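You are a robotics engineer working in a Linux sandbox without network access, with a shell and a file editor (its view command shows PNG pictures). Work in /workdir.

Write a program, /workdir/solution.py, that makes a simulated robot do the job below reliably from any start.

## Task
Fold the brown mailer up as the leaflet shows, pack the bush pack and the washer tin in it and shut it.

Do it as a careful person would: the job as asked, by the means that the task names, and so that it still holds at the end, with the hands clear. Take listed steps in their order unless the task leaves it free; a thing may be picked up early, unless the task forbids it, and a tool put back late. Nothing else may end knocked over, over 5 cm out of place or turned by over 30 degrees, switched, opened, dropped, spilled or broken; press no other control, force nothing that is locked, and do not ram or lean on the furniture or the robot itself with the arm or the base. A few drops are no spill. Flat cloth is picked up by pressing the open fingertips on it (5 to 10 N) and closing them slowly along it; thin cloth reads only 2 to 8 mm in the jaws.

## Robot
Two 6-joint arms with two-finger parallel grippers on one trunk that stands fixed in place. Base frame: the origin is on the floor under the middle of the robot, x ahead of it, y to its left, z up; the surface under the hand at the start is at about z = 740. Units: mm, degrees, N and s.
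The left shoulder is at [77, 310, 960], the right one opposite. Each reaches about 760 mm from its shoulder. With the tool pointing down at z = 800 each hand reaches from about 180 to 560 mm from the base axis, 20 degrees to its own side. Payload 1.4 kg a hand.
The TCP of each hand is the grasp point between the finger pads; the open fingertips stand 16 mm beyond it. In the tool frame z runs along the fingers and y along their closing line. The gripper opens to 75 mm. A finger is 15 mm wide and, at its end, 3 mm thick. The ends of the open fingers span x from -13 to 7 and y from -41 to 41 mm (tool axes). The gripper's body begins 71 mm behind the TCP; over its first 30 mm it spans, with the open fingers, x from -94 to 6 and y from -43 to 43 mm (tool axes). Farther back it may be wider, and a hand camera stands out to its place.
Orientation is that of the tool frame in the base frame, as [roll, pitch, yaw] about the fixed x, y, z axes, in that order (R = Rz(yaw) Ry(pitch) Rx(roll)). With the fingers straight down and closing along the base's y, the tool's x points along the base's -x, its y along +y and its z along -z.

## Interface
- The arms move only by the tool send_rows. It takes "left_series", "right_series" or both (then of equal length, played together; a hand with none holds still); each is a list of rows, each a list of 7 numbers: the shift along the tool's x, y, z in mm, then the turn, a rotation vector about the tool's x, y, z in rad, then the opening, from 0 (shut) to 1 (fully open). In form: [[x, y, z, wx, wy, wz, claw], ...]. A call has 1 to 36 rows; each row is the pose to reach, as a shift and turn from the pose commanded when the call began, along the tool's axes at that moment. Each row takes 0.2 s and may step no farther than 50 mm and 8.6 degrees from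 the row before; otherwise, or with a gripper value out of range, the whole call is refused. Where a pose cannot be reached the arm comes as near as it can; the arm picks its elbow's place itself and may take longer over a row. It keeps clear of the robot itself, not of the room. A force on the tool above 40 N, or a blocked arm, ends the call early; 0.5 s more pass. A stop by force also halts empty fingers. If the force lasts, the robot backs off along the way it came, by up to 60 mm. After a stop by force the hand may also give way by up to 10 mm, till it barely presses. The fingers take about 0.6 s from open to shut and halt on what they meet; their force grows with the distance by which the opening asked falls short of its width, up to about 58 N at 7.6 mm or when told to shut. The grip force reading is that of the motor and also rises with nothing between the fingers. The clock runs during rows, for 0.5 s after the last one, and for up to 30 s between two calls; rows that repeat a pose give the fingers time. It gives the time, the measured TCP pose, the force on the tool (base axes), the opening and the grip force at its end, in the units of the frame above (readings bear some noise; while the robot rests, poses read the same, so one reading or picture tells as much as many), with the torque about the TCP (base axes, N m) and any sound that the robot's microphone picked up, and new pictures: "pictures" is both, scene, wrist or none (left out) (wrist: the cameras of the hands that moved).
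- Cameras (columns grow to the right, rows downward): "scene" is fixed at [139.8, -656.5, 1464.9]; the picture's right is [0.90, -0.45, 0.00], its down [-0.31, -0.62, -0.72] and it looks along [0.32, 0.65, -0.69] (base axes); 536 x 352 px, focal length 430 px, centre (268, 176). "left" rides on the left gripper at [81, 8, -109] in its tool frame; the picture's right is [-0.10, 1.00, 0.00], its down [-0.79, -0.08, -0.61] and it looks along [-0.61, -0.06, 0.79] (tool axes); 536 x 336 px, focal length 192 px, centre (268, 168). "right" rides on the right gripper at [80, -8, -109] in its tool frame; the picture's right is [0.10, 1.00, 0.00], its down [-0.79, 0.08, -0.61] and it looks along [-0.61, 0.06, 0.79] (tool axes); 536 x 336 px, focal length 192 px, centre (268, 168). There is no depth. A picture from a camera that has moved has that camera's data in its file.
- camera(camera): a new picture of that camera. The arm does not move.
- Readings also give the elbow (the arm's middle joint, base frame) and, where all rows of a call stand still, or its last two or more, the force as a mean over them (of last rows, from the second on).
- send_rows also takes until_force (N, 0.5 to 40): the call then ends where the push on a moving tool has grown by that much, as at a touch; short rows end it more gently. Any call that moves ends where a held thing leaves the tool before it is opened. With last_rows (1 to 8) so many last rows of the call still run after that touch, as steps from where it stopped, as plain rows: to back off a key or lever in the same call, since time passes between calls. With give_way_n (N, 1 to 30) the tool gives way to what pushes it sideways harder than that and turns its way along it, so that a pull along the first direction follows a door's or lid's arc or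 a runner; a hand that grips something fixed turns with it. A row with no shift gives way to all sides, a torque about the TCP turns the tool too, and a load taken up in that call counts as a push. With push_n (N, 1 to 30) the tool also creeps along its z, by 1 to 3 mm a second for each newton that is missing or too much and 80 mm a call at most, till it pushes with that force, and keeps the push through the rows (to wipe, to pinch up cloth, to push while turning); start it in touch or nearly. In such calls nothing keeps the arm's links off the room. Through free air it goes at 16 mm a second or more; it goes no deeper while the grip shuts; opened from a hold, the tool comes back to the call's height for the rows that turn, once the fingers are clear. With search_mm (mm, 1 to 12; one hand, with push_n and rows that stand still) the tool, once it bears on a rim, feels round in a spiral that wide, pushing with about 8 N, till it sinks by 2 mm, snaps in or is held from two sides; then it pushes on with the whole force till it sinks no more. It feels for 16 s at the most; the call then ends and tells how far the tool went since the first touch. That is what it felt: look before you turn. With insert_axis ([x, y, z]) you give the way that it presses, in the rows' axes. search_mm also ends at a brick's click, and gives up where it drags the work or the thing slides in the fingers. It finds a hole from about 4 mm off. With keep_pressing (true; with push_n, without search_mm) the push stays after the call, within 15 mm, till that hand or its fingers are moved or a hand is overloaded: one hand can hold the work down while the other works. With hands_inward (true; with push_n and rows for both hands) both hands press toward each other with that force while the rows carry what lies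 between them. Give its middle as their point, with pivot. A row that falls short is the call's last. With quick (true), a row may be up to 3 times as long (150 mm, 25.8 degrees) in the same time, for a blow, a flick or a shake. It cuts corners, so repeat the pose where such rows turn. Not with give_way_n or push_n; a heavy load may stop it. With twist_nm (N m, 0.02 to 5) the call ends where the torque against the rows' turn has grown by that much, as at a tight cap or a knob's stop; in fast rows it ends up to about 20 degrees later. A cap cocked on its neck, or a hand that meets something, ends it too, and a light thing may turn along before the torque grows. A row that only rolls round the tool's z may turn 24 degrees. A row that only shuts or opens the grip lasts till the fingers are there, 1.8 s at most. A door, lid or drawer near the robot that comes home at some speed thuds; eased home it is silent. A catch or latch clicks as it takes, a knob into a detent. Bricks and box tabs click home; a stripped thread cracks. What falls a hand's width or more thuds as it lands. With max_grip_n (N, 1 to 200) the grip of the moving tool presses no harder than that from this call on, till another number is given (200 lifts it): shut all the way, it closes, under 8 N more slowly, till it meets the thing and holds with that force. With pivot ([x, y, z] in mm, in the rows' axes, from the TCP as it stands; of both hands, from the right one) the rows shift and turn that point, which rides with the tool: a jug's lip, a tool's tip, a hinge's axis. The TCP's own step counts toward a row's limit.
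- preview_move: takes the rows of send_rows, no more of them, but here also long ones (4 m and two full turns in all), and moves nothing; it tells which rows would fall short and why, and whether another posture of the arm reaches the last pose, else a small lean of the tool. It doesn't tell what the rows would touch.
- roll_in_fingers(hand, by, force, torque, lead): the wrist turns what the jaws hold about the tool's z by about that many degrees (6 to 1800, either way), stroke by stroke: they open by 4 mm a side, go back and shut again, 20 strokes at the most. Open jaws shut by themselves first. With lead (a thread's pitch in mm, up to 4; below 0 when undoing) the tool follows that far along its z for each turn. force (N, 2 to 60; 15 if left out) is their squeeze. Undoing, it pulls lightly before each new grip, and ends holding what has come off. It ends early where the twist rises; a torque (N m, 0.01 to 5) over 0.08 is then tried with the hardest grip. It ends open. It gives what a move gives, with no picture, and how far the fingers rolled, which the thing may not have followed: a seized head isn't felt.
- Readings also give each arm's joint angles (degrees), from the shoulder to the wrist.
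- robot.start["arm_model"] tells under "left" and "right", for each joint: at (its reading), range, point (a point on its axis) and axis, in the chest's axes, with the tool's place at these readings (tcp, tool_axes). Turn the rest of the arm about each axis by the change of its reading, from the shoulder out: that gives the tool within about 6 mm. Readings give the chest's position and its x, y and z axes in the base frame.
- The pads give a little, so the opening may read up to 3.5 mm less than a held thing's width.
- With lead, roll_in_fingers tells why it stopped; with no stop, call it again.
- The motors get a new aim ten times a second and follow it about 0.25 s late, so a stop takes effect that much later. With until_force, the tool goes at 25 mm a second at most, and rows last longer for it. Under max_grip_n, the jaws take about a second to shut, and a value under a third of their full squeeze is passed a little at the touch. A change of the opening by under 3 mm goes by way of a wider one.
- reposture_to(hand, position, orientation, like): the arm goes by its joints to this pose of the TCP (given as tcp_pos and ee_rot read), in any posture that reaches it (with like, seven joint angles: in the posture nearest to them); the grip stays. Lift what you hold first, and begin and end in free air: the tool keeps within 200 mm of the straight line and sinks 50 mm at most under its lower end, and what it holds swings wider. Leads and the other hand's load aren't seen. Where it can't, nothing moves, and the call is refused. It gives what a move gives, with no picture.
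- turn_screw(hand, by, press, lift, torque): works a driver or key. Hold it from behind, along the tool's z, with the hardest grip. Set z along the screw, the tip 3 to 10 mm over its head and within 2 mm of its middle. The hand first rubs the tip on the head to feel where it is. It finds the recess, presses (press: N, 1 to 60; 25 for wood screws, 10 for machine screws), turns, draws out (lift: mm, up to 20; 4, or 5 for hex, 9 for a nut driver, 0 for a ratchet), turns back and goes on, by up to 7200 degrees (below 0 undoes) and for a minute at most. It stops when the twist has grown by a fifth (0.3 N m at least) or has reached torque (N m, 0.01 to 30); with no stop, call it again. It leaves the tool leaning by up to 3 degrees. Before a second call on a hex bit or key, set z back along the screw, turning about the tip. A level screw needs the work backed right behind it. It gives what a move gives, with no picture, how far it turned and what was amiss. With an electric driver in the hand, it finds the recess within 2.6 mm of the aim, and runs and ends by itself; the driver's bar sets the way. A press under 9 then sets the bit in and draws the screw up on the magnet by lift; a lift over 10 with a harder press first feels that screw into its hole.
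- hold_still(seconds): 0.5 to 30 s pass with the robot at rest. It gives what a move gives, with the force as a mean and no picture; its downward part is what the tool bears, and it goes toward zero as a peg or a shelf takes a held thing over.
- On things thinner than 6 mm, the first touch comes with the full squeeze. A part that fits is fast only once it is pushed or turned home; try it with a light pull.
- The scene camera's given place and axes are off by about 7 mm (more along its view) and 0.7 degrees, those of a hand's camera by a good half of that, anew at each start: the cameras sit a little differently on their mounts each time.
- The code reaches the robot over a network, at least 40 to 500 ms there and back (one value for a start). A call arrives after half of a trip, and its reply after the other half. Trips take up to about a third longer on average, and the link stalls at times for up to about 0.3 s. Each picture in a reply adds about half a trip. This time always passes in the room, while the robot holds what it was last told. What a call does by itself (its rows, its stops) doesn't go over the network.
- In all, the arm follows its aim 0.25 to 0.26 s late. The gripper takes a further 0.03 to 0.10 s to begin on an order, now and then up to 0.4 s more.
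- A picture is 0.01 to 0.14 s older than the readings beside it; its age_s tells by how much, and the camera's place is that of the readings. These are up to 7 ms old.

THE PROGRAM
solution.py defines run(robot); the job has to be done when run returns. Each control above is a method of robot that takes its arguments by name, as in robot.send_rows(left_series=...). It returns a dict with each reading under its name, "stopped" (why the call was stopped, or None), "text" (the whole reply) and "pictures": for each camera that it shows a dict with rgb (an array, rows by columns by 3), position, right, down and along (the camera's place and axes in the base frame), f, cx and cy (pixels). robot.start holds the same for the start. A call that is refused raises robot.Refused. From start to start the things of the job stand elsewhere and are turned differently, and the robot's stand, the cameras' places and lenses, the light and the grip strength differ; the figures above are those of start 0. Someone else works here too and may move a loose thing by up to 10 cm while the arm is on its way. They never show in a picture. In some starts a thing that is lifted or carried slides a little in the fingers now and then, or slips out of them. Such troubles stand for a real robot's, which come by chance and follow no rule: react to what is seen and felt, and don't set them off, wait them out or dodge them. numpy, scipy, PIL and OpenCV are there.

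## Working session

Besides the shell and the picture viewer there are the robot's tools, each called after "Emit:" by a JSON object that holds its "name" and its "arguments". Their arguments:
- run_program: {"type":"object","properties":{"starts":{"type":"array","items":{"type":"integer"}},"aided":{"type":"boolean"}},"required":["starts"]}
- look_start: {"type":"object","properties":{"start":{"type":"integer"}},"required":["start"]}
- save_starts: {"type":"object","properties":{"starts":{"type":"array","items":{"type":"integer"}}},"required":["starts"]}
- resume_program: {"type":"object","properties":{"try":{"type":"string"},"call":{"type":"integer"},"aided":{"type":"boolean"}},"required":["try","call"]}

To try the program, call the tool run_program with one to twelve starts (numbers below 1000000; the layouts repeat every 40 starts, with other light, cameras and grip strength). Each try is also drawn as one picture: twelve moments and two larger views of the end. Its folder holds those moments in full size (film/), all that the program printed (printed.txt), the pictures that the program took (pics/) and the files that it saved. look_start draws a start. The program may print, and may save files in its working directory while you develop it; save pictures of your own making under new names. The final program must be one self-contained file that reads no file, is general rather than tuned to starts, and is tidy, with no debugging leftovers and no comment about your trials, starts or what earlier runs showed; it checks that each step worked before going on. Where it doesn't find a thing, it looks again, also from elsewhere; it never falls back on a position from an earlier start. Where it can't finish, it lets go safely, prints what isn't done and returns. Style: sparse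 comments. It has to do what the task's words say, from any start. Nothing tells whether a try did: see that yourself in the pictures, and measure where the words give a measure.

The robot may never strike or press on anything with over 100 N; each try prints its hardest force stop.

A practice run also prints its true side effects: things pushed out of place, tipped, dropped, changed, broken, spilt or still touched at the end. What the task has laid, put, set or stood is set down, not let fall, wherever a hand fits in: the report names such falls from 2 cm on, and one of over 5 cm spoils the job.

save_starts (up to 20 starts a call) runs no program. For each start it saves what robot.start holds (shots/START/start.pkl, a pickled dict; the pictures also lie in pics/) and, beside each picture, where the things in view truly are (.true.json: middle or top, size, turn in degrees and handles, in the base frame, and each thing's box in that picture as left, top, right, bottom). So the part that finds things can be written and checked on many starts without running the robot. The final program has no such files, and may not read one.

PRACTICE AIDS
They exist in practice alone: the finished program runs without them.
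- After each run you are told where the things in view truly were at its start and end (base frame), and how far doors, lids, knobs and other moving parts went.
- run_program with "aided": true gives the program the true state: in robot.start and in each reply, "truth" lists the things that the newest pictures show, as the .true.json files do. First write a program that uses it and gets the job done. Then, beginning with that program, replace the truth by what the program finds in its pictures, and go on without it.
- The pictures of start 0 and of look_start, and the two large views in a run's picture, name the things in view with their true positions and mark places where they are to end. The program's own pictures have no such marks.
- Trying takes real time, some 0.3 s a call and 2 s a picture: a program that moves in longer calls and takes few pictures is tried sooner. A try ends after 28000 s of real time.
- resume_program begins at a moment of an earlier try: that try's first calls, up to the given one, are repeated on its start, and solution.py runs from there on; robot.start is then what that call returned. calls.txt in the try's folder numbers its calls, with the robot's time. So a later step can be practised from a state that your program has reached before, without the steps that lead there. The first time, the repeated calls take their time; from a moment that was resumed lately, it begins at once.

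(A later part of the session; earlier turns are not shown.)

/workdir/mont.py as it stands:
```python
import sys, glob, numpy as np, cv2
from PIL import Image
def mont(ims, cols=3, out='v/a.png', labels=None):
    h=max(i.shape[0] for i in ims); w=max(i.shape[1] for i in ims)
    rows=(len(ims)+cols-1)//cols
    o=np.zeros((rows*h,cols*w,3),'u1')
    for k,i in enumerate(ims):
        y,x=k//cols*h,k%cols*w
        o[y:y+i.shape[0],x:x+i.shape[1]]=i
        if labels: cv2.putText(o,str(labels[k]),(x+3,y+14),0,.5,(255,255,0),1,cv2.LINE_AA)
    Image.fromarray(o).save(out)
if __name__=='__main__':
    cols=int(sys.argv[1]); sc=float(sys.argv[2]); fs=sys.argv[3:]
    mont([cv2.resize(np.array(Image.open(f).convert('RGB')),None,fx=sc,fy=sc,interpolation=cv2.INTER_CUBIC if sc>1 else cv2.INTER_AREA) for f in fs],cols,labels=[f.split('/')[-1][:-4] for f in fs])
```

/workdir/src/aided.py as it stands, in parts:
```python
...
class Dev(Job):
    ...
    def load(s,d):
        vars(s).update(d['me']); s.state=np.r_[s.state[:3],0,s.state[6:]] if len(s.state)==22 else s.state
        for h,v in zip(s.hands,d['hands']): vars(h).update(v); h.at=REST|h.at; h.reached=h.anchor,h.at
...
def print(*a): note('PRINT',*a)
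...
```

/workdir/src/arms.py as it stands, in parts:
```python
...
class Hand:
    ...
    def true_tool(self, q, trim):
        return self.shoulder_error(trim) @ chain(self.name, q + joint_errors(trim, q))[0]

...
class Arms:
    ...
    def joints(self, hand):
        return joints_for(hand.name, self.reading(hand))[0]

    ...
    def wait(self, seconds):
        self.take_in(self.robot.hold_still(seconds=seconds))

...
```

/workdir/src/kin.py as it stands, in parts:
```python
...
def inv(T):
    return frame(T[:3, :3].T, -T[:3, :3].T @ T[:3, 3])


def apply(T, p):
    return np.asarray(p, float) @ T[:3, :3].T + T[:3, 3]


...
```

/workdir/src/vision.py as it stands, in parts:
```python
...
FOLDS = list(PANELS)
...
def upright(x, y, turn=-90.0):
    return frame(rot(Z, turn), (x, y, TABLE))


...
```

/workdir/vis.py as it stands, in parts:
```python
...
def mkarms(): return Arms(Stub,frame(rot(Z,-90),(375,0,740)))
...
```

```bash
cd /workdir; cat src/move.py src/dev.py src/aided.py; cat mk.py an.py s.sh o.sh all.sh final.py
```

```text
TRUNK_X = 150
TRUNK_EDGE = block([TRUNK_X], range(-430, 431, 20), (845, 870, 893))
BODY_SOLIDS = gripper_solids(OPEN)[2:] + [CAMERA_SOLID]
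STOW_LEAN = 27


def room(T, points):
    """How far the gripper's body stays from the points."""
    return min(np.linalg.norm(beyond(apply(inv(T), points), s.min(0), s.max(0)), axis=1).min() for s in BODY_SOLIDS)


class Mover(Watcher):
    """Brings the blank and the items where the folding needs them."""

    def __init__(self, robot):
        super().__init__(robot)
        self.holder, self.loads, self.cargo = None, {}, vec()
        self.bench, self.slack = HOME, 0

    def choose_bench(self, behind, x):
        """Where the mailer is to lie for steps that need so much room behind its middle."""
        self.bench = upright(min(max(x, self.table.near + 56), self.table.far - behind), 0)
        self.slack = np.clip(13 + self.table.far - behind - x, 13, 20)

    def achieve(self, what, done, step, tries=3):
        setbacks = 0
        for attempt in range(tries + 1):
            try:
                if done():
                    return
                if attempt < tries:
                    step(attempt)
            except Setback as why:
                print(f'While trying to {what}: {why}')
                self.withdraw()
                setbacks += 1
                if setbacks > 5:
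                    break
        raise Unfinished(f'could not {what}')

    def withdraw(self):
        """Puts back what a hand carries, lets go and takes both hands away."""
        for hand in self.hands:
            hand.rows, (hand.anchor, hand.at) = [], hand.reached
        for hand in sorted(self.hands, key=lambda hand: hand is self.holder):
            if hand in self.loads and self.arms.opening(hand) > 40:
                with suppress(Setback):
                    self.put_down(hand.to(z=100).to(x=hand.at['x'] + 60), self.loads[hand])
            self.loads.pop(hand, None)
            if hand.at != REST:
                with suppress(Setback):
                    hand.to(press=0, fx=0, fy=0, gap=min(OPEN, self.arms.opening(hand) + 12)).dwell(2).back_off(45)
                    hand.to(z=hand.at['z'] + 50)
                    self.play(max_grip_n=200)
                with suppress(Setback):
                    if max(apart(hand.anchor, self.pose)) < 30:
                        hand.to(**REST)
                    self.play()
                with suppress(Setback):
                    self.park(hand)

    def approach(self, hand, **place):
        """Goes to a place by the mailer; the first hand to come makes sure that it is still there."""
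        hand.anchor, other = self.pose, self.arms.other(hand)
        hand.to(**dict(REST, out=0) | place)
        if other.at == REST:
            self.holder = hand
            self.look(hand, other)
            if max(apart(hand.anchor, self.pose)) > 20:
                raise Setback('the mailer has moved')
            hand.anchor = self.pose

    def hold(self, hand, **place):
        self.approach(hand, z=110, **place)
        self.bear_down(hand, 22)

    def release(self, hand):
        hand.to(press=0, fx=0, fy=0).to(z=hand.at['z'] + 10).to(x=hand.at['x'] + 60, z=110)
        self.rest(hand)

    def locate(self, name, *hands):
        place = find_item(self.views(*hands), name, self.places[name])
        self.places[name] = place
        return place

    def search(self, name):
        if self.places[name] is None and self.locate(name, *self.hands) is None:
            self.places[name] = find_item(self.tour(), name)
        if self.places[name] is None:
            raise Setback(f'the {name} is not in sight')

    def grasp(self, hand, name):
        """The best anchor and leans for taking the item; a pack taken askew lines up as the jaws shut."""
        self.search(name)
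        (x, y, turn), card = self.places[name], rim_of(self.state)[::4]

        def merit(way):
            turn, skew, front, out = way
            anchor = upright(x, y, turn + skew)
            T = anchor @ inv(hand.anchor) @ hand.tool(dict(REST, x=0, y=0, z=7, out=out, front=front))
            leeway = min(self.leeway(hand, frame(p=Z * z) @ T, card) for z in (0, 90))
            astray = np.linalg.norm(self.table.bare - apply(T, CAMERA_SOLID).mean(0)[:2], axis=1).min()
            return (30 * leeway - abs(front - STOW_LEAN) - 3 * abs(out) - skew ** 2 / 12 - astray / 3
                    - abs(wrap(turn + skew + 90)) / 4)

        turns, skews = ((turn - 90, turn + 90), range(-24, 25, 12)) if name == 'bush pack' else (range(-180, 1, 15), [0])
        turn, skew, front, out = max(product(turns, skews, (STOW_LEAN, 12, -5, 42, 55), range(-14, 15, 7)), key=merit)
        return upright(x, y, turn + skew), dict(front=front, out=out)

    def take(self, hand, name):
        for _ in range(4):
            hand.anchor, leans = self.grasp(hand, name)
            self.arms.jump(hand, x=0, y=0, z=110, **leans)
            for z in (90, 45):
                before, place = self.places[name], self.locate(name, hand.to(z=z))
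                if place is None:
                    raise Setback(f'the {name} is not where it was')
                moved = upright(*place) @ inv(upright(*before))
                if max(apart(hand.anchor, moved @ hand.anchor)) > 18:
                    hand.to(z=110)
                    self.play()
                    break
                hand.anchor = moved @ hand.anchor
            else:
                hand.to().to(step=12, z=6.5 + 0.35 * abs(leans['out'])).to(gap=0).dwell(4)
                self.play(max_grip_n=30)
                self.places[name] = None
                if 44 < self.arms.opening(hand) < 56:
                    self.loads[hand] = hand.anchor
                    return
                break
        raise Setback(f'the {name} is not in the jaws')

    def put_down(self, hand, anchor):
        hand.carry(anchor).to(x=0, y=0).to(step=8, z=7)
        self.play(carrying=True)
        hand.to(gap=68).dwell(2).to(z=100)
        self.play(max_grip_n=200)
        del self.loads[hand]

    def set_aside(self, hand, name, spot):
        self.take(hand, name)
        self.put_down(hand.to(z=38), upright(*spot))
        self.locate(name, hand)
        self.park(hand)

    def spot(self, hand, taken):
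        spots = self.table.bare[KDTree(taken).query(self.table.bare)[0] > 62]
        return spots[np.linalg.norm(spots - (502, -290 * hand.s), axis=1).argmin()]

    def clear(self, swept):
        """Takes the items out of the area that the given points cover."""
        area = KDTree(swept)
        for name, hand in zip(ITEMS, (self.right, self.left)):
            self.achieve(f'move the {name} out of the way',
                         lambda: self.places[name] is not None and area.query(self.places[name][:2])[0] > 48,
                         lambda _: self.set_aside(hand, name, self.spot(hand, swept)), 5)

    def push_blank(self, goal_x):
        """Slides a fingertip along the table against the blank's edge."""
        path = plan_push(self.state, goal_x, self.table, [complex(*p[:2]) for p in self.places.values() if p is not None])
        path = apply(inv(HOME), np.c_[path, np.full(len(path), TABLE)])
        ways, card = vec(*map(unit, np.gradient(path, axis=0))), rim_of(self.state)[::4]

        def stroke(hand, out, front, spin):
            z = abs(attitude(out, front, spin)[2, :2]) @ (8, 3) + 2
            return [dict(REST, x=x * hand.s, y=y, z=z, out=out, front=front, spin=spin, gap=0) for x, y, _ in path]

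        def merit(manner):
            tools = [manner[0].tool(p) for p in stroke(*manner)]
            leeway = min(self.leeway(manner[0], T, card) for T in (frame(p=60 * Z) @ tools[0], *tools[::4], tools[-1]))
            digging = max(-0.1, (ways @ tools[0][:3, 2]).max())
            return 2 * min(leeway, 4) - 10 * digging - np.hypot(*manner[1:3]) / 30

        hand, *manner = max(product(self.hands, (-15, 0, 15), (-10, 5, 20, 35), (0, 50, 100)), key=merit)
        first, *others = stroke(hand, *manner)
        before = self.pose
        self.arms.jump(hand, **dict(first, z=75))
        self.look(hand.to(z=55), self.arms.other(hand))
        if max(apart(before, self.pose)) < 15:
            hand.to(z=first['z'] + 10).to(**first)
            self.play()
            hand.dwell(4).to(step=1.5, x=first['x'] + 18 * ways[0, 0] * hand.s, y=first['y'] + 18 * ways[0, 1])
            for p in others:
                hand.to(step=9, **p)
            down = (-hand.sent[2, :3]).tolist()
            self.play(push_n=3, insert_axis=down)
            x, y, _ = 2 * path[-1] * (hand.s, 1, 1) - self.arms.tip(hand)
            hand.to(step=6, x=x, y=y)
            self.play(push_n=3, insert_axis=down)
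            hand.to(**others[-1])
        self.park(hand.to(step=8, z=20).to(z=80))

    def push_back_wall(self, hand):
        self.approach(hand, x=120, y=20, z=90, out=20, front=20, spin=90, gap=0)
        hand.to(x=0, z=40).to(z=9).to(step=10, y=50 + arc(10, self.angle('back wall'))[0])
        hand.carry(upright(self.bench[0, 3], self.state[1]), 12)
        self.rest(hand.dwell(2).to(y=15, z=40).to(x=120, y=-10, z=90))

    def lies_at(self, goal, shift, turn):
        self.inspect()
        return np.less(apart(self.pose, goal), (shift, turn)).all()

    def lay_out(self, shift):
        """Brings the blank in front of the robot, clear of the leaflet."""
        middle = apply(self.bench, MIDDLE)
        poses = [frame(p=k * (middle - apply(self.pose, MIDDLE))) @ self.pose for k in np.linspace(0, 1, 20)]
        poses += [about(middle, Z, deg) @ self.bench for deg in sweep(wrap(self.state[2] + 90), 0, 6)] + [HOME]
        elbow_room = [disc(r) + HOME[:2, 3] + (-10, y) for r in (0, 40, 80) for y in (-220, 220)]
        self.clear(np.vstack([footprint(pose) for pose in poses] + elbow_room))

        def push(_):
            if self.angle('back wall') > 30 and self.bench[0, 3] - self.state[0] > 12:
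                return self.push_back_wall(self.right)
            self.push_blank(self.bench[0, 3])

        self.achieve('bring the blank in front of the robot', lambda: self.lies_in_place(shift), push, 20)

    def leeway(self, hand, T, card):
        """The least room that a tool frame leaves at the joints' limits and to what stands around."""
        x, y, z = apply(T, np.vstack(BODY_SOLIDS)).T
        rooms = np.r_[x[z < 930] - TRUNK_X - 15, (self.table.far + (z - TABLE) / 2 - x)[abs(y) < 270],
                      self.table.left + (z - TABLE) - y, z - TABLE - 8, room(T, card) - 10]
        return min(joints_for(hand.name, T)[1], rooms.min() / 4, 6)

    def bear_down(self, hand, press):
        hand.to(z=12).to(step=5, z=THICK).to(press=9).dwell(1)
        self.play()
        hand.to(z=self.arms.tip(hand)[2], press=press)
        self.play()

    def lies_in_place(self, shift):
        self.inspect()
        return np.less(apart(self.pose, self.bench), (shift, shift / 3)).all()

# ---------------- development harness ----------------
from scipy.optimize import least_squares
import pickle, base64, traceback
np.set_printoptions(precision=1, suppress=True, linewidth=200)
LOCAL={'outer wall':((121,0),(88.2,0)),'wall top':((156.8,0),(153.3,0)),'inner wall':((192.1,0),(160.1,0)),'front ear':((108.8,-85.1),(84.8,-87.3)),
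 'back ear':((108.8,85.1),(84.8,87.3)),'lid wing':((100.8,171.6),(76.7,170))}
LOCAL={**{sd+k:[(s*x,y) for x,y in v] for sd,s in (('right ',1),('left ',-1)) for k,v in LOCAL.items()},
 'front wall':((0,-86.2),(0,-54)),'back wall':((0,86.6),(0,54)),'lid':((0,171.4),(0,118.8)),'tuck flap':((0,252.6),(0,223.5))}
def short(n): return {'base':'Ba','front wall':'F','back wall':'B','lid':'Lid','tuck flap':'Tk'}.get(n) or n[0]+{'outer wall':'O','wall top':'T','inner wall':'I','front ear':'fe','back ear':'be','lid wing':'W'}[n.split(' ',1)[1]]
def truth_state(truth,angles):
    T={t['name'][13:]:t for t in truth if t['name'].startswith('brown mailer')}
    angles=dict(angles,**{n:t['now'] for n,t in T.items() if 'now' in t})
    if '' not in T: return None,angles
    m=T['']; F=panel_frames(np.eye(4),dict.fromkeys(PANELS,0)|angles); A=[(0,0,1.4)]; B=[m['centre']]
    for n,t in T.items():
        k=n
        while k in PANELS and k in T: k=PANELS[k][0]
        if k in ('base',None): A+=[apply(F[n],(*p,1.4)) for p in LOCAL[n]]; B+=[t['centre'],t['pivot']]
    A,B=np.array(A),np.array(B)
    P=lambda x:frame(expm(np.radians([x[4],x[5],0]))@rot(Z,x[3]),x[:3])
    flat=m['tilt']==0
    o=least_squares(lambda x:np.r_[(apply(P(x),A)-B).ravel(),x[3]-m['yaw'],x[4:]*(3 if flat else .1),np.hypot(*x[4:])-m['tilt'],(x[2]-740)*flat*3],np.r_[m['centre'],m['yaw'],.01,.01])
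    return P(o.x),angles
def brief(pose,angles):
    return ('(%.1f %.1f %.1f y%.1f t%.0f) '%(*(pose[:3,3]-(0,0,740)),np.degrees(np.arctan2(pose[1,0],pose[0,0])),np.degrees(np.arccos(min(1,pose[2,2])))) if pose is not None else '')+' '.join('%s%.0f'%(short(n),angles[n]) for n in PANELS if abs(angles.get(n,0))>=1.5)
OUT=open('out.txt','w')
def note(*a): OUT.write(' '.join(str(x) for x in a)+'\n'); OUT.flush()
class Rec:
    def __init__(s,robot,n=0):
        s.r=robot; s.start=robot.start; s.Refused=robot.Refused; s.n=n-1; s.log=[]; s.truth=[]; s.snaps={}; s.keep(robot.start,'start',{})
    def keep(s,r,name,k):
        s.n+=1
        if name!='camera': s.truth=[]
        s.truth=s.truth+list(r.get('truth') or [])*bool(r.get('pictures'))
        s.log.append(dict(r,n=s.n,call=name,args=k,pictures={c:{a:b for a,b in p.items() if a!='rgb'} for c,p in (r.get('pictures') or {}).items()}))
        x=[l for l in r['text'].split('\n') if l and not l.startswith(('left_','right_','chest','time','taken','stops so far')) and 'joints allow' not in l]
        if x: note('  !',s.n,' | '.join(x)[:130])
        return r
    def __getattr__(s,name):
        f=getattr(s.r,name)
        return lambda **k:s.keep(f(**k),name,k)
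    def save(s): pickle.dump(s.log,open('log.pkl','wb')); pickle.dump(s.snaps,open('snaps.pkl','wb'))

def ints(a): return str(np.round(a).astype(int).tolist()).replace(' ','')
class Dev(Job):
    peeking=False; known={}; told={}
    def truth(s):
        r=s.arms.robot; pose,s.known=truth_state(r.truth,s.known)
        an={n:a for n,a in s.known.items() if abs(a-s.told.get(n,0))>2}; s.told.update(an)
        return pose,{n:a if abs(a)>1.5 else 1.5 for n,a in an.items()}
    def report(s,tag):
        pose,an=s.truth()
        d=ints(np.r_[(inv(pose)@s.pose)[:2,3],wrap(s.state[2]-np.degrees(np.arctan2(pose[1,0],pose[0,0])))]) if pose is not None else ints(s.state[:3])
        if getattr(s,'lastn',0)==s.arms.robot.n: return
        s.lastn=s.arms.robot.n
        note(s.arms.robot.n,tag,brief(pose,an),'| err',d,*['%s=%.0f'%(short(n),s.angle(n)) for n in FOLDS if abs(s.angle(n)-s.known.get(n,0))>4])
    def look(s,*hands,**k):
        before=s.state.copy()
        try: super().look(*hands,**k)
        finally: s.report('look %.2f'%SHARE[-1]); s.arms.robot.log[-1]['look']=dict(before=before,after=s.state.copy(),k=k,hands=[h.name for h in hands],cal={h.name:(h.trim,h.mount,h.table_tint) for h in s.hands},known=dict(s.known))
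    def calibrate(s,*a): super().calibrate(*a); s.report('calib %.2f'%SHARE[-1])
    def locate(s,name,*hands):
        p=super().locate(name,*hands); t=[t for t in s.arms.robot.truth if t['name']==name]
        note(s.arms.robot.n,name,p is not None and ints(p),t and ints([*t[0]['centre'],t[0]['yaw'],t[0]['tilt']])); return p
    def views(s,*hands):
        s.arms.play(); return super().views(*hands)
    def achieve(s,what,*a):
        if 'bring' not in what and 'push the' not in what and 'move the' not in what: note('--',what)
        return super().achieve(what,*a)
    def inspect(s,*f):
        r=s.arms.robot; o=super().inspect(*f); r.snaps[r.n]=pickle.dumps(dict(s.snap(),n=r.n)); return o
    def play(s,**k):
        busy=[h for h in s.hands if h.rows]
        if not(s.peeking and busy) or all(h.at==REST for h in busy): return super().play(**k)
        super().play(pictures='both',**k); pose,an=s.truth()
        note(' ',s.arms.robot.n,brief(pose,an),*['| %s e%s F%s op%.0f'%(h.name[0],ints(s.arms.tip(h)-[h.at[k] for k in 'xyz']),ints(h.anchor[:3,:3].T@s.arms.reply[h.name+'_wrist_force']*(h.s,1,1)),s.arms.opening(h)) for h in busy])
    def snap(s): return dict(me={k:(__import__('types').SimpleNamespace(**vars(v)) if k=='table' else v) for k,v in vars(s).items() if k not in ('arms','left','right','hands','pairs','seen','holder','loads')},hands=[dict(vars(h)) for h in s.hands])
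    def load(s,d):
        vars(s).update(d['me']); s.state=np.r_[s.state[:3],0,s.state[6:]] if len(s.state)==22 else s.state
        for h,v in zip(s.hands,d['hands']): vars(h).update(v); h.at=REST|h.at; h.reached=h.anchor,h.at
SHARE=[0]
def spy(f):
    def g(*a,**k): r=f(*a,**k); SHARE.append(r[-1]); return r
    return g
fit_mailer=spy(fit_mailer); track=spy(track)
def print(*a): note('PRINT',*a)
def run(robot):
    snap=pickle.loads(base64.b64decode(SNAP)) if SNAP else None
    r=Rec(robot,snap['n'] if snap else 0); j=Dev(r)
    try:
        if snap: j.load(snap)
        for step in STEPS:
            j.peeking=step[0]=='+'; note('==',step,'@',r.n,'t',round(j.arms.reply['time_s'])); eval('j.'+step.lstrip('+'),dict(globals(),j=j,L=j.left,R=j.right))
            j.play(); j.arms.wait(.5); r.snaps[r.n]=pickle.dumps(dict(j.snap(),n=r.n))
        note('== end @',r.n,'t',round(j.arms.reply['time_s']))
    except (Setback,Unfinished) as e: note('FAILED',repr(e))
    except Exception: note(traceback.format_exc())
    finally: r.save()
# python3 mk.py [run:call] step step ...   (+step: log the truth after each move)
import sys,pickle,base64,subprocess
from lg import rundir
a=sys.argv[1:]; snap=b''
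if a[0][0].isdigit():
    r,c=a.pop(0).split(':'); R=rundir(r); S=pickle.load(open(R+'snaps.pkl','rb')); c=int(c); print(R)
    d=pickle.loads(S[max(n for n in S if n<=c)])
    if c not in S: d['me']['state']=[l['look']['after'] for l in pickle.load(open(R+'log.pkl','rb')) if 'look' in l and l['n']<=c][-1]
    snap=pickle.dumps(dict(d,n=c))
src=''.join(open(f'src/{m}.py').read() for m in 'kin card arms vision items push watch move fold dev aided'.split())+f'\nSNAP={base64.b64encode(snap)!r}\nSTEPS={a!r}\n'
open('solution.py','w').write(src); exec(compile(src,'solution.py','exec'),{})
# python3 an.py run a b names: true/estimated angles at each inspection
from vis import *
import sys
for run in sys.argv[1].split(','):
    L=load(run); o=[]; names=[n for k in sys.argv[4:] for n in FOLDS if short(n)==k]
    marks={x.split()[1][:3]:int(x.split()[3]) for x in open(rundir(run)+'out.txt') if x.startswith('==')}
    a,b=(int(x) if x.isdigit() else marks.get(x,9999) for x in sys.argv[2:4]); last=None
    for l in L:
        if 'look' in l and a<=l['n']<=b:
            k=l['look']; s=' '.join('%.0f'%k['known'].get(n,0)+('/%.0f'%k['after'][3+FOLDS.index(n)])*(n in k['k'].get('changed',())) for n in names)
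            if s!=last and s.strip('-0 '): o.append('%d: %s'%(l['n'],s))
            last=s
    print(run,' | '.join(o))
# sh s.sh [run]: short account of each start
n=${1:-$(ls runs | tail -1 | cut -d_ -f1)}
for d in runs/${n}*/; do echo "#### $d $(grep '^==' ${d}out.txt | sed -E 's/== ([a-z]+)[a-z_]*(\(\))? @ /\1@/; s/ t [0-9]+//' | tr '\n' ' ')"; grep -E 'PRINT|FAILED|Error|  ! ' ${d}out.txt | grep -v -E 'heard: (click[, ]*)+$|left the tool' | cut -c1-150 | awk '!s[$0]++' | head -${2:-7}; done
# sh o.sh [grep -v pattern] [lines] [run]
n=${3:-$(ls runs | tail -1 | cut -d_ -f1)}
for d in runs/${n}*/; do echo "#### $d"; cut -c1-190 ${d}out.txt | grep -v -E "${1:-^$}" | head -${2:-40}; done
python3 mk.py 'get_ready()' 'raise_walls()' 'turn_ears_in()' 'lock_sides()' 'pack()' 'prepare_lid()' 'shut_lid()'
src=''.join(open(f'src/{m}.py').read() for m in 'kin card arms vision items push watch move fold main'.split())
open('solution.py','w').write(src); exec(compile(src,'solution.py','exec'),{})
```

```bash
cd /workdir; ls runs | tail -14; cat tip.py q.py tr.py ed.py peek.py; cat vis.py; sh s.sh 066 3
```

```text
064_start66
065_start87
066_start106
066_start121
066_start144
066_start49
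066_start54
066_start55
066_start63
066_start69
066_start71
066_start73
066_start79
066_start86
# python3 tip.py run a b: fingertip middle in the estimated mailer frame after each move
from vis import *
import sys
L=load(sys.argv[1]); a=mkarms(); lk=None
for l in L:
    if 'look' in l: lk=l['look']
    if lk and int(sys.argv[2])<=l['n']<=int(sys.argv[3]) and l['call']=='send_rows':
        a.reply=l; P=upright(*lk['after'][:3]); o=[]
        for h in a.hands:
            if h.name+'_series' in l['args'] or len(sys.argv)>4:
                T=inv(P)@h.true_tool(a.joints(h),lk['cal'][h.name][0]); S=vec(h.s,1,1); z=T[:3,2]*S
                o.append('%s %s out%.0f F%s op%.1f'%(h.name[0],(apply(T,(0,0,16))*S).round().astype(int).tolist(),np.degrees(np.arctan2(-z[0],-z[2])),(P[:3,:3].T@l[h.name+'_wrist_force']*S).round().astype(int).tolist(),a.opening(h)))
        print(l['n'],' | '.join(o).replace(', ',','),*re.findall('heard: (.*)',l['text']),(l['stopped'] or '')[:60])
# python3 q.py run n n ...: readings of calls
from lg import *
L={l['n']:l for l in load(sys.argv[1])}
for n in sys.argv[2:]:
    l=L[int(n)]; a=l['args']
    print(n,l['call'],{k:(len(v),np.round(v[-1],2).tolist()) if 'series' in k else v for k,v in a.items() if k not in('like','pictures','orientation','position')},l.get('stopped') or '')
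    for h in ('left','right'):
        if h+'_series' in a or a.get('hand')==h: print('   ',h,*[l[h+k] for k in ('_tcp_pos','_joint angles','_wrist_force','_opening')])
    x=[t for t in l['text'].split('\n') if t and not t.startswith(('left_','right_','chest','time','taken','stop')) and 'joints allow' not in t]
    if x: print('   ',x)
# python3 tr.py run from to name...: true fold angles over the calls
from lg import *
r,a,b,*ns=sys.argv[1:]; o=[]
for l in load(r):
    if int(a)<=l['n']<=int(b) and l['pictures']:
        T={t['name'][13:]:t for t in l.get('truth') or []}
        v=[T[n]['now'] if n in T else None for n in ns]
        if any(x is not None for x in v): o.append('%d@%.0f:%s'%(l['n'],l.get('time_s',0),'/'.join(map(str,v))))
print(' '.join(o))
import re
def put(f,code):
    """replace (or append) methods/functions by name"""
    s=open(f).read()
    ind=re.match(r'\n*( *)',code).group(1)
    for m in re.finditer(rf'^{ind}def (\w+)\(.*?(?=^{ind}def |\Z)',code,re.S|re.M):
        new=m.group(0).rstrip()+'\n'
        o=re.search(rf'^{ind}def {m.group(1)}\([^\n]*\n(?:(?:{ind} +[^\n]*)?\n)*',s,re.M)
        if o: s=s[:o.start()]+new+s[o.start()+len(o.group(0).rstrip())+1:]
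        else: s=s.rstrip()+'\n\n'+('' if ind else '\n')+new
    open(f,'w').write(s)
def sub(f,*a):
    s=open(f).read()
    for x,y in zip(a[::2],a[1::2]):
        assert x in s,x
        s=s.replace(x,y)
    open(f,'w').write(s)
def drop(f,*names):
    s=open(f).read()
    for n in names: s=re.sub(rf'^( *)def {n}\([^\n]*\n(?:(?:\1 +[^\n]*)?\n)*','',s,flags=re.M)
    open(f,'w').write(s.rstrip()+'\n')
src=''.join(open(f'src/{m}.py').read() for m in 'kin card dev'.split())+'''
def run(robot):
    t=[]
    for c in ('left','right','scene'): t+=robot.camera(camera=c)['truth']
    print(brief(*truth_state(t,{})))
'''
open('solution.py','w').write(src)
from lg import *
import time
for m in 'kin card arms vision items push'.split(): exec(compile(open(f'src/{m}.py').read(),f'src/{m}.py','exec'))
exec(open('src/dev.py').read().replace("open('out.txt'","open('/dev/null'"))
np.set_printoptions(precision=2,suppress=True,linewidth=200)
class Stub: start=None
Arms.picture=lambda s,h:s.reply['pictures'][h.name]
def mkarms(): return Arms(Stub,frame(rot(Z,-90),(375,0,740)))
def views_of(a,ls,hs=HANDS):
    o=[]
    for l in ls:
        for h in a.hands:
            if h.name in l['pictures'] and h.name in hs:
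                p=l['pictures'][h.name]
                if 'rgb' not in p: p['rgb']=rgb(p)
                a.reply=l; o.append(View(a,h)); o[-1].n=l['n']
    return o
def draw(v,state=None,reach=3,scale=1):
    im=v.rgb.astype('u1').copy(); im[np.isnan(v.tint)]//=2; im[np.isnan(v.tint),2]+=60
    if state is not None:
        F=frames_of(state); e=v.eye(); panel,rim,found,normal,_=v.card_edges(e,F,reach)
        m=v.silhouette(e,F); im[(m-cv2.erode(m,np.ones((2,2))))>0]=(255,0,0)
        for u in found: cv2.circle(im,tuple(np.round(u).astype(int)),0,(0,255,0))
    return cv2.resize(im,None,fx=scale,fy=scale,interpolation=cv2.INTER_AREA)
def true_state(L):
    tr=[t for l in L for t in l.get('truth') or []]; P,an=truth_state(tr,dict.fromkeys(PANELS,0))
    return np.r_[P[:2,3],np.degrees(np.arctan2(P[1,0],P[0,0])),[an.get(k,0) for k in FOLDS]]
def survey(L):
    a=mkarms(); vs=views_of(a,L)
    for h in a.hands: w=[v for v in vs if v.hand is h]; fit_mount(w); learn_table_tint(w)
    vs=views_of(a,L); st=find_blank(vs)
    st,tr,share=fit_mailer(vs,st,np.r_[30,30,10,np.zeros(17)],TRIM_SPREAD,(25,20,14,8,4,3,3))
    for h in a.hands: h.trim=tr[h]
    return a,views_of(a,L),st,share
def at(run,*ns):
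    L=load(run); a=mkarms(); lk=[l['look'] for l in L if 'look' in l and l['n']<=max(ns)+3][-1]
    for h in a.hands: h.trim,h.mount,h.table_tint=lk['cal'][h.name]
    fix=lambda s:np.r_[s[:3],0,s[6:]] if len(s)==22 else s
    return views_of(a,[l for l in L if l['n'] in ns]),fix(lk['before']),fix(lk['after'])
#### runs/066_start106/ get@0 raise@179 turn@274 lock@334 pack@374 prepare@450 shut@496 end@540 
  ! 59 stopped in row 3 (left hand): the force on the tool passed its limit at 45 N (the readings are from after the stop); the commanded
PRINT While trying to bring the blank in front of the robot: stopped in row 3 (left hand): the force on the tool passed its limit at 45 N (the reading
#### runs/066_start121/ get@0 raise@178 turn@306 lock@366 pack@457 prepare@535 shut@581 end@625 
  ! 409 stopped in row 9 (right hand): the force on the tool passed its limit at 40 N (the readings are from after the stop); the commande
PRINT While trying to roll the left wall in: stopped in row 9 (right hand): the force on the tool passed its limit at 40 N (the readings are from afte
#### runs/066_start144/ get@0 raise@232 turn@312 lock@372 pack@412 prepare@480 
FAILED Unfinished('could not fold the tuck flap')
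#### runs/066_start49/ get@0 raise@204 turn@283 lock@353 pack@393 prepare@461 shut@507 end@566 
  ! 245 stopped in row 15 (right hand): the force on the tool passed its limit at 42 N (the readings are from after the stop); the command
PRINT While trying to lift the front wall: stopped in row 15 (right hand): the force on the tool passed its limit at 42 N (the readings are from after
#### runs/066_start54/ get@0 raise@177 
PRINT While trying to bring the blank in front of the robot: the mailer is not clearly seen
FAILED Unfinished('could not bring the blank in front of the robot')
#### runs/066_start55/ get@0 raise@178 turn@258 lock@318 pack@358 prepare@413 shut@459 end@504 
#### runs/066_start63/ get@0 raise@191 turn@270 lock@330 pack@370 prepare@425 shut@471 end@515 
  ! 232 stopped in row 15 (right hand): the force on the tool passed its limit at 48 N (the readings are from after the stop); the command
PRINT While trying to lift the front wall: stopped in row 15 (right hand): the force on the tool passed its limit at 48 N (the readings are from after
#### runs/066_start69/ get@0 raise@179 turn@316 lock@362 pack@425 prepare@480 
  ! 237 stopped in row 3 (right hand): the force on the tool passed its limit at 47 N (the readings are from after the stop); the commande
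PRINT While trying to lift the front wall: stopped in row 3 (right hand): the force on the tool passed its limit at 47 N (the readings are from after 
  ! 265 stopped in row 3 (left hand): the force on the tool passed its limit at 42 N (the readings are from after the stop); the commanded
#### runs/066_start71/ get@0 raise@258 turn@363 lock@433 
  ! 482 stopped in row 31 (left hand): the force on the tool passed its limit at 42 N (the readings are from after the stop); the commande
PRINT While trying to roll the left wall in: stopped in row 31 (left hand): the force on the tool passed its limit at 42 N (the readings are from afte
FAILED Unfinished('could not roll the left wall in')
#### runs/066_start73/ get@0 raise@164 turn@285 lock@345 pack@385 prepare@461 shut@507 
FAILED Unfinished('could not press the lid home')
#### runs/066_start79/ get@0 raise@192 turn@286 lock@346 pack@388 prepare@456 
  ! 248 stopped in row 15 (right hand): the force on the tool passed its limit at 41 N (the readings are from after the stop); the command
PRINT While trying to lift the front wall: stopped in row 15 (right hand): the force on the tool passed its limit at 41 N (the readings are from after
  ! 249 right hand out of reach, approached as far as the arm can: row 1 (row 1: joint 4 at its end (1 is at the shoulder); short by 17.0 
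#### runs/066_start86/ get@0 raise@205 turn@309 lock@355 pack@397 prepare@462 
  ! 270 stopped in row 15 (right hand): the force on the tool passed its limit at 43 N (the readings are from after the stop); the command
PRINT While trying to lift the front wall: stopped in row 15 (right hand): the force on the tool passed its limit at 43 N (the readings are from after
  ! 271 right hand out of reach, approached as far as the arm can: row 1 (row 1: joint 4 at its end (1 is at the shoulder); short by 20.0 
```

```bash
cd /workdir; for s in 144 55 49 106; do echo "## $s"; awk '/== raise/,/== lock/' runs/066_start$s/out.txt | cut -c1-150; done
```

```text
## 144
== raise_walls() @ 232 t 382
-- lift the back wall
235 look 0.98 (375.2 10.8 0.1 y-89.4 t0)  | err [4,3,-1]
239 look 0.92 (375.2 10.6 0.1 y-89.5 t0)  | err [4,3,0]
250 look 0.98 (373.7 10.0 0.3 y-89.0 t0)  | err [3,3,-1] B=10
-- raise the back wall
254 look 0.99 (373.9 10.0 0.3 y-89.0 t0) B10 | err [3,3,-1]
265 look 0.98 (376.4 11.5 0.1 y-87.1 t0)  | err [4,3,-1] B=52
-- lift the front wall
269 look 0.96 (376.3 11.5 0.1 y-87.1 t0) B51 | err [3,3,-1]
280 look 0.99 (380.3 15.8 0.3 y-86.4 t0)  | err [4,3,-1] F=14
-- stand the back wall up
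284 look 0.98 (380.3 15.7 0.2 y-86.4 t0) F15 B47 | err [5,3,-1]
295 look 0.94 (379.8 15.5 0.3 y-86.6 t0) lbe-27 | err [5,3,0] B=93 rbe=-8 lbe=-8
-- stand the front wall up
299 look 0.92 (379.9 15.5 0.2 y-86.5 t0) B93 | err [5,2,-1] rbe=-8 lbe=-8
311 look 0.91 (384.0 15.3 0.3 y-85.6 t0) rfe-13 lfe-13 | err [4,3,0] F=83 rfe=-8 rbe=-8 lfe=-8 lbe=-8
== turn_ears_in() @ 312 t 611
-- fold the right ears in
315 look 0.93 (384.0 15.3 0.3 y-85.6 t0)  | err [4,3,0] F=84 rbe=-19 lfe=-8 lbe=-8
319 look 0.91 (383.9 15.3 0.2 y-85.7 t0) F89 | err [5,4,-1] rbe=-19 lfe=-8 lbe=-8
336 look 0.89 (384.5 15.3 0.2 y-85.8 t0) rfe96 | err [4,3,-1] F=82 B=81 rfe=89 rbe=85 lfe=-8 lbe=-8
-- fold the left ears in
340 look 0.80 (384.6 15.3 0.1 y-85.8 t0) B82 rbe-23 | err [1,2,0] F=83 rfe=89 rbe=85 lfe=-4
357 look 0.85 (384.2 14.7 0.2 y-85.5 t0) lfe96 lbe-24 | err [4,4,-1] F=80 rfe=89 rbe=85 lbe=135
-- square the back wall
361 look 0.79 (384.2 14.8 0.1 y-85.5 t0) B78 | err [2,2,-1] rfe=89 rbe=85 lbe=135
371 look 0.89 (382.9 14.7 0.2 y-85.4 t0)  | err [4,4,0] B=92 rfe=89 rbe=85 lbe=135
== lock_sides() @ 372 t 788
## 55
== raise_walls() @ 178 t 196
-- lift the back wall
181 look 0.99 (388.9 -7.2 0.1 y-89.3 t0)  | err [-1,0,0]
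185 look 0.93 (389.2 -7.3 0.2 y-89.5 t0)  | err [0,-1,0]
196 look 0.98 (384.3 -7.9 0.1 y-89.7 t0)  | err [-1,0,0] B=13
-- raise the back wall
200 look 0.96 (384.5 -7.6 0.2 y-89.8 t0) B13 | err [-1,0,0]
211 look 1.00 (387.1 -6.0 -0.0 y-87.9 t0)  | err [-1,1,0] B=51
-- lift the front wall
215 look 0.97 (387.2 -6.1 0.1 y-87.9 t0) B50 | err [-1,0,0]
226 look 0.97 (392.1 -2.1 0.1 y-87.2 t0)  | err [-1,0,0] F=14
-- stand the back wall up
230 look 0.95 (392.1 -2.2 0.1 y-87.2 t0) F16 B46 | err [0,0,0]
241 look 0.94 (392.0 -3.0 0.1 y-87.0 t0)  | err [-1,0,0] B=88 rbe=-8 lbe=-8
-- stand the front wall up
245 look 0.94 (391.6 -2.6 0.1 y-87.2 t0) B88 lbe-12 | err [0,0,0] rbe=-8 lbe=-8
257 look 0.94 (395.0 -3.0 0.1 y-87.0 t0) rfe-13 lfe-13 | err [-1,0,0] F=84 rfe=-8 rbe=-8 lfe=-8 lbe=-8
== turn_ears_in() @ 258 t 392
-- fold the right ears in
261 look 0.93 (395.0 -3.0 0.1 y-87.0 t0)  | err [0,0,0] F=83 rbe=-12 lfe=-8 lbe=-8
265 look 0.92 (394.5 -2.9 0.1 y-86.7 t0) F88 | err [0,2,-1] rbe=-12 lfe=-8 lbe=-8
282 look 0.95 (398.0 -2.0 -0.0 y-87.0 t0)  | err [0,0,0] B=75 rfe=90 rbe=95 lfe=-8 lbe=-8
-- fold the left ears in
286 look 0.94 (397.9 -2.3 0.0 y-87.3 t0) B75 rfe96 rbe91 | err [-1,0,0] rfe=90 rbe=95 lfe=-7
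303 look 0.98 (398.0 -4.0 -0.0 y-87.0 t0)  | err [0,0,0] rfe=90 rbe=95 lfe=90 lbe=95
-- square the back wall
307 look 0.93 (397.7 -4.1 0.1 y-87.3 t0) lfe96 lbe93 | err [-1,0,0] rfe=90 rbe=95 lfe=90
317 look 0.96 (397.0 -4.0 -0.0 y-87.0 t0)  | err [-1,1,0] B=88 rfe=90 rbe=95 lfe=90
== lock_sides() @ 318 t 545
## 49
== raise_walls() @ 204 t 249
-- lift the back wall
207 look 0.98 (378.2 0.1 0.2 y-85.5 t0)  | err [6,4,-1]
211 look 0.91 (378.0 -0.0 0.1 y-85.5 t0)  | err [7,4,-1]
222 look 0.98 (376.6 -0.5 0.4 y-86.0 t0)  | err [6,4,-1] B=11
-- raise the back wall
226 look 0.98 (376.6 -0.6 0.3 y-86.0 t0) B11 | err [6,4,-1]
237 look 0.99 (379.8 1.5 0.2 y-83.6 t0)  | err [6,5,-1] B=51
-- lift the front wall
241 look 0.98 (379.8 1.6 0.2 y-83.6 t0) B51 | err [6,4,-1]
  ! 245 stopped in row 15 (right hand): the force on the tool passed its limit at 42 N (the readings are from after the stop); the command
PRINT While trying to lift the front wall: stopped in row 15 (right hand): the force on the tool passed its limit at 42 N (the readings are from after
251 look 0.97 (387.5 3.3 0.1 y-83.1 t0)  | err [7,5,-1] F=13 B=45
-- stand the back wall up
255 look 0.95 (387.6 3.3 -0.0 y-83.1 t0) F14 B46 | err [8,3,-1]
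266 look 0.91 (386.9 3.0 0.3 y-83.3 t0) rbe-22 lbe-22 | err [7,4,-1] B=91 rbe=-8 lbe=-8
-- stand the front wall up
270 look 0.94 (386.9 3.1 0.2 y-83.2 t0) B91 | err [8,3,-1] rbe=-8 lbe=-8
282 look 0.92 (392.2 3.5 0.2 y-82.1 t0) rfe-10 lfe-10 | err [7,5,-1] F=84 rbe=-8 lbe=-8
== turn_ears_in() @ 283 t 442
-- fold the right ears in
286 look 0.90 (392.2 3.5 0.2 y-82.1 t0)  | err [7,4,-1] F=82 lbe=-8
290 look 0.93 (392.2 3.6 0.2 y-82.1 t0) F88 | err [6,4,-1] lbe=-8
296 look 0.94 (386.1 7.0 0.2 y-88.6 t0)  | err [7,5,-1] lbe=-8
300 look 0.92 (386.1 6.9 -0.0 y-88.6 t0) B89 | err [9,6,-2] lbe=-8
317 look 0.93 (388.2 8.0 0.2 y-88.9 t0) rfe96 rbe90 | err [7,6,-1] B=78 rfe=90 rbe=94 lbe=-8
-- fold the left ears in
321 look 0.91 (388.2 7.9 0.1 y-88.9 t0) B78 | err [5,5,-1] rfe=90 rbe=94
338 look 0.92 (388.6 7.0 0.2 y-88.8 t0) lfe96 lbe-18 | err [6,6,-1] rfe=90 rbe=94 lfe=90 lbe=85
-- square the back wall
342 look 0.88 (388.7 7.1 -0.0 y-88.8 t0)  | err [5,5,-1] rfe=90 rbe=94 lfe=90 lbe=85
352 look 0.93 (388.0 7.1 0.2 y-88.5 t0)  | err [6,6,-1] B=91 rfe=90 rbe=94 lfe=90 lbe=85
== lock_sides() @ 353 t 617
## 106
== raise_walls() @ 179 t 254
-- lift the back wall
182 look 0.98 (372.3 11.0 0.3 y-90.1 t0)  | err [9,6,-2]
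186 look 0.90 (372.3 10.9 0.3 y-90.2 t0)  | err [9,5,-2]
197 look 0.95 (375.7 8.2 3.6 y-89.3 t4)  | err [9,6,-2]
201 look 0.89 (375.7 8.0 3.5 y-89.3 t4) B4 | err [8,6,-2] B=0
212 look 0.95 (373.9 7.9 19.7 y-89.4 t21)  | err [8,9,-2] Ba=21 B=0
-- raise the back wall
216 look 0.95 (373.9 7.9 19.9 y-89.4 t21) B21 | err [9,9,-2] Ba=21 B=1
227 look 0.96 (372.9 9.1 0.1 y-87.8 t0)  | err [7,6,-2] B=52
-- lift the front wall
231 look 0.86 (373.0 9.1 0.1 y-87.8 t0) B51 | err [9,6,-2]
242 look 0.97 (372.0 9.2 0.2 y-86.7 t0)  | err [9,7,-2] F=14
-- stand the back wall up
246 look 0.95 (372.2 9.2 0.2 y-86.6 t0) F15 B48 | err [10,5,-2]
257 look 0.92 (371.9 9.1 0.3 y-86.7 t0) rbe-12 lbe-12 | err [9,6,-2] B=87
-- stand the front wall up
261 look 0.94 (371.9 9.1 0.1 y-86.8 t0) B87 | err [10,5,-2]
273 look 0.95 (376.7 9.2 0.3 y-85.7 t0) rfe-10 lfe-10 | err [10,6,-2] F=87
== turn_ears_in() @ 274 t 509
-- fold the right ears in
277 look 0.95 (376.7 9.2 0.3 y-85.7 t0)  | err [10,6,-2] F=86
281 look 0.90 (376.7 9.2 0.2 y-85.7 t0) F88 | err [12,6,-2]
298 look 0.95 (378.8 10.0 0.2 y-85.8 t0) rfe96 rbe88 | err [9,6,-2] F=82 B=75 rfe=89 rbe=95
-- fold the left ears in
302 look 0.94 (378.8 9.9 0.0 y-85.9 t0) B75 | err [8,5,-2] rfe=89 rbe=95 lfe=-4
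319 look 0.97 (379.2 8.5 0.2 y-86.0 t0) lfe96 lbe92 | err [11,5,-2] F=79 rfe=89 rbe=95
-- square the back wall
323 look 0.96 (379.2 8.4 0.0 y-86.0 t0)  | err [9,4,-2] rfe=89 rbe=95
333 look 0.97 (377.6 8.2 0.2 y-86.2 t0)  | err [10,6,-2] B=88 rfe=89 rbe=95
== lock_sides() @ 334 t 678
```

```bash
cd /workdir; cat > cb.py <<'E'
# python3 cb.py run...: fingertip at the long holds of the wall creases
from vis import *
import sys,glob
for run in sys.argv[1:]:
    L=load(run); a=mkarms(); lk=None; o=[]
    for i,l in enumerate(L):
        if 'look' in l: lk=l['look']
        if lk and l['call']=='hold_still' and l['args']['seconds'] in (20,15) and lk['after'][3+FOLDS.index('lid')]<10:
            a.reply=l; P=upright(*lk['after'][:3]); h=a.right
            T=inv(P)@h.true_tool(a.joints(h),lk['cal'][h.name][0]); p=apply(T,(0,0,16)); back=l['args']['seconds']==20
            ang=np.degrees(np.arctan2(p[2]-1.4,(p[1]-54) if back else (-54-p[1])))
            nx=[m['look']['known'] for m in L[i:] if 'look' in m][:4]
            k=nx[1]; e=nx[-1]
            w='back' if back else 'front'
            o.append('%d %s tip%s a%.0f F%s -> %.0f ears %.0f %.0f'%(l['n'],w,p.round().astype(int).tolist(),ang,(P[:3,:3].T@l['right_wrist_force']).round().astype(int).tolist(),k[w+' wall'],min(x.get('right %s ear'%w,0) for x in nx),min(x.get('left %s ear'%w,0) for x in nx)))
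    print(run,' | '.join(o))
E
python3 cb.py 66s106 66s121 66s55 66s73 66s144 66s49 66s63 66s69 66s71 66s79 66s86; grep -n -A8 'def arc' src/kin.py
```

```text
66s106 250 back tip[49, 4, 35] a146 F[1, 1, 8] -> 87 ears -12 -12 | 266 front tip[-26, -11, 27] a149 F[2, -5, 10] -> 15 ears -10 -10
66s121 282 back tip[49, 4, 36] a145 F[0, 1, 8] -> 33 ears 1 -12 | 298 front tip[-27, -9, 27] a150 F[1, -3, 12] -> 0 ears -14 -14
66s55 234 back tip[49, 4, 36] a146 F[1, 1, 9] -> 88 ears 1 -12 | 250 front tip[-27, -11, 28] a149 F[3, -3, 12] -> 16 ears -13 -13
66s73 235 back tip[48, 5, 35] a146 F[0, 1, 8] -> 87 ears -11 -11 | 277 front tip[-27, -10, 27] a150 F[2, -4, 10] -> 15 ears -10 -10
66s144 288 back tip[57, 0, 31] a151 F[2, 1, 8] -> 93 ears 1 -27 | 304 front tip[-26, -10, 28] a149 F[2, -4, 12] -> 15 ears -13 -13
66s49 259 back tip[56, 2, 31] a150 F[2, 1, 7] -> 91 ears -22 -22 | 275 front tip[-27, -10, 27] a149 F[3, -5, 11] -> 14 ears -10 -10
66s63 246 back tip[57, 1, 32] a150 F[2, 1, 8] -> 91 ears -23 -23 | 262 front tip[-26, -12, 27] a148 F[2, -4, 11] -> 16 ears -12 -12
66s69 292 back tip[58, 0, 30] a152 F[3, 1, 8] -> 94 ears 1 -30 | 308 front tip[-27, -12, 28] a148 F[2, -5, 12] -> 16 ears -14 -14
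66s71 339 back tip[57, 2, 32] a150 F[2, 2, 8] -> 91 ears -0 -21 | 355 front tip[-27, -11, 27] a149 F[2, -5, 10] -> 11 ears -1 -1
66s79 262 back tip[56, 1, 31] a150 F[2, 2, 8] -> 92 ears 1 -24 | 278 front tip[-27, -12, 26] a150 F[2, -5, 11] -> 13 ears -11 -11
66s86 285 back tip[56, 1, 31] a151 F[2, 2, 8] -> 43 ears 1 -28 | 301 front tip[-27, -11, 27] a149 F[2, -4, 11] -> 1 ears -12 -12
62:def arc(r, deg, aside=0.0):
63-    """A point r along a panel raised by deg, and aside off its underside: (way out, height)."""
64-    s, c = np.sin(np.radians(deg)), np.cos(np.radians(deg))
65-    return r * c + aside * s, THICK / 2 + r * s - aside * c
66-
67-
68-def way_of(deg):
69-    return vec(np.cos(np.radians(deg)), np.sin(np.radians(deg)))
70-
```

```bash
cd /workdir; python3 q.py 66s55 233 ; python3 q.py 66s144 287; python3 q.py 66s106 249; python3 q.py 66s49 258; python3 - <<'E'
from lg import *
for r,n in (('66s55',234),('66s144',288),('66s106',250),('66s49',259)):
    L={l['n']:l for l in load(r)}
    for k in (n-1,n): print(r,k,L[k]['call'],L[k]['right_tcp_pos'],L[k]['right_ee_rot'],L[k]['right_joint angles'],L[k]['right_wrist_torque'], L[k]['time_s'])
E
```

```text
233 send_rows {'right_series': (36, [-73.62, 178.55, 250.67, -0.22, 0.02, -0.04, 0.0])} 
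    right [402.1, -52.8, 792.6] [22.9, 42.6, 0.0, 96.6, 27.7, 60.5, 19.4] [4.0, -0.2, 12.9] 0.0
287 send_rows {'right_series': (36, [-55.25, 193.53, 252.57, -0.22, 0.03, -0.04, 0.0])} 
    right [389.4, -47.1, 792.8] [24.8, 41.5, 0.0, 98.0, 28.3, 62.6, 22.7] [4.7, -8.7, 21.9] 0.0
249 send_rows {'right_series': (35, [-34.72, 201.0, 242.72, -0.23, 0.02, -0.02, 0.0])} 
    right [381.6, -40.0, 793.3] [26.0, 39.0, 0.0, 102.8, 23.1, 63.6, 28.7] [3.1, -0.7, 13.0] 0.0
258 send_rows {'right_series': (36, [-61.01, 188.83, 246.5, -0.22, 0.05, -0.09, 0.0])} 
    right [401.3, -56.0, 792.3] [23.3, 43.7, 0.0, 93.6, 32.5, 63.0, 20.0] [5.2, -6.3, 20.7] 0.0
66s55 233 send_rows [402.1, -52.8, 792.6] [148.2, 3.1, -173.9] [22.9, 42.6, 0.0, 96.6, 27.7, 60.5, 19.4] [0.06, 0.07, -0.01] 312.2
66s55 234 hold_still [399.3, -56.4, 788.0] [149.6, 2.5, -174.0] [23.0, 42.8, 0.0, 96.9, 28.3, 61.8, 19.3] [0.12, 0.07, -0.02] 332.8
66s144 287 send_rows [389.4, -47.1, 792.8] [150.2, 1.2, -175.3] [24.8, 41.5, 0.0, 98.0, 28.3, 62.6, 22.7] [-0.04, 0.1, 0.07] 521.8
66s144 288 hold_still [384.1, -47.6, 785.0] [151.3, 0.5, -174.9] [25.3, 42.2, 0.0, 98.5, 28.1, 63.4, 22.8] [0.06, 0.13, 0.03] 542.7
66s106 249 send_rows [381.6, -40.0, 793.3] [149.9, 1.3, -179.5] [26.0, 39.0, 0.0, 102.8, 23.1, 63.6, 28.7] [0.02, 0.12, 0.01] 422.2
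66s106 250 hold_still [379.1, -41.7, 789.3] [150.9, 0.9, -179.6] [26.2, 39.2, 0.0, 103.1, 23.3, 64.4, 28.8] [0.09, 0.06, -0.03] 443.0
66s49 258 send_rows [401.3, -56.0, 792.3] [151.2, 0.8, -174.4] [23.3, 43.7, 0.0, 93.6, 32.5, 63.0, 20.0] [-0.03, 0.11, 0.05] 361.3
66s49 259 hold_still [397.0, -56.9, 785.4] [152.2, 0.1, -174.2] [23.7, 44.3, 0.0, 94.1, 32.3, 63.7, 20.0] [0.03, 0.08, -0.01] 381.9
```

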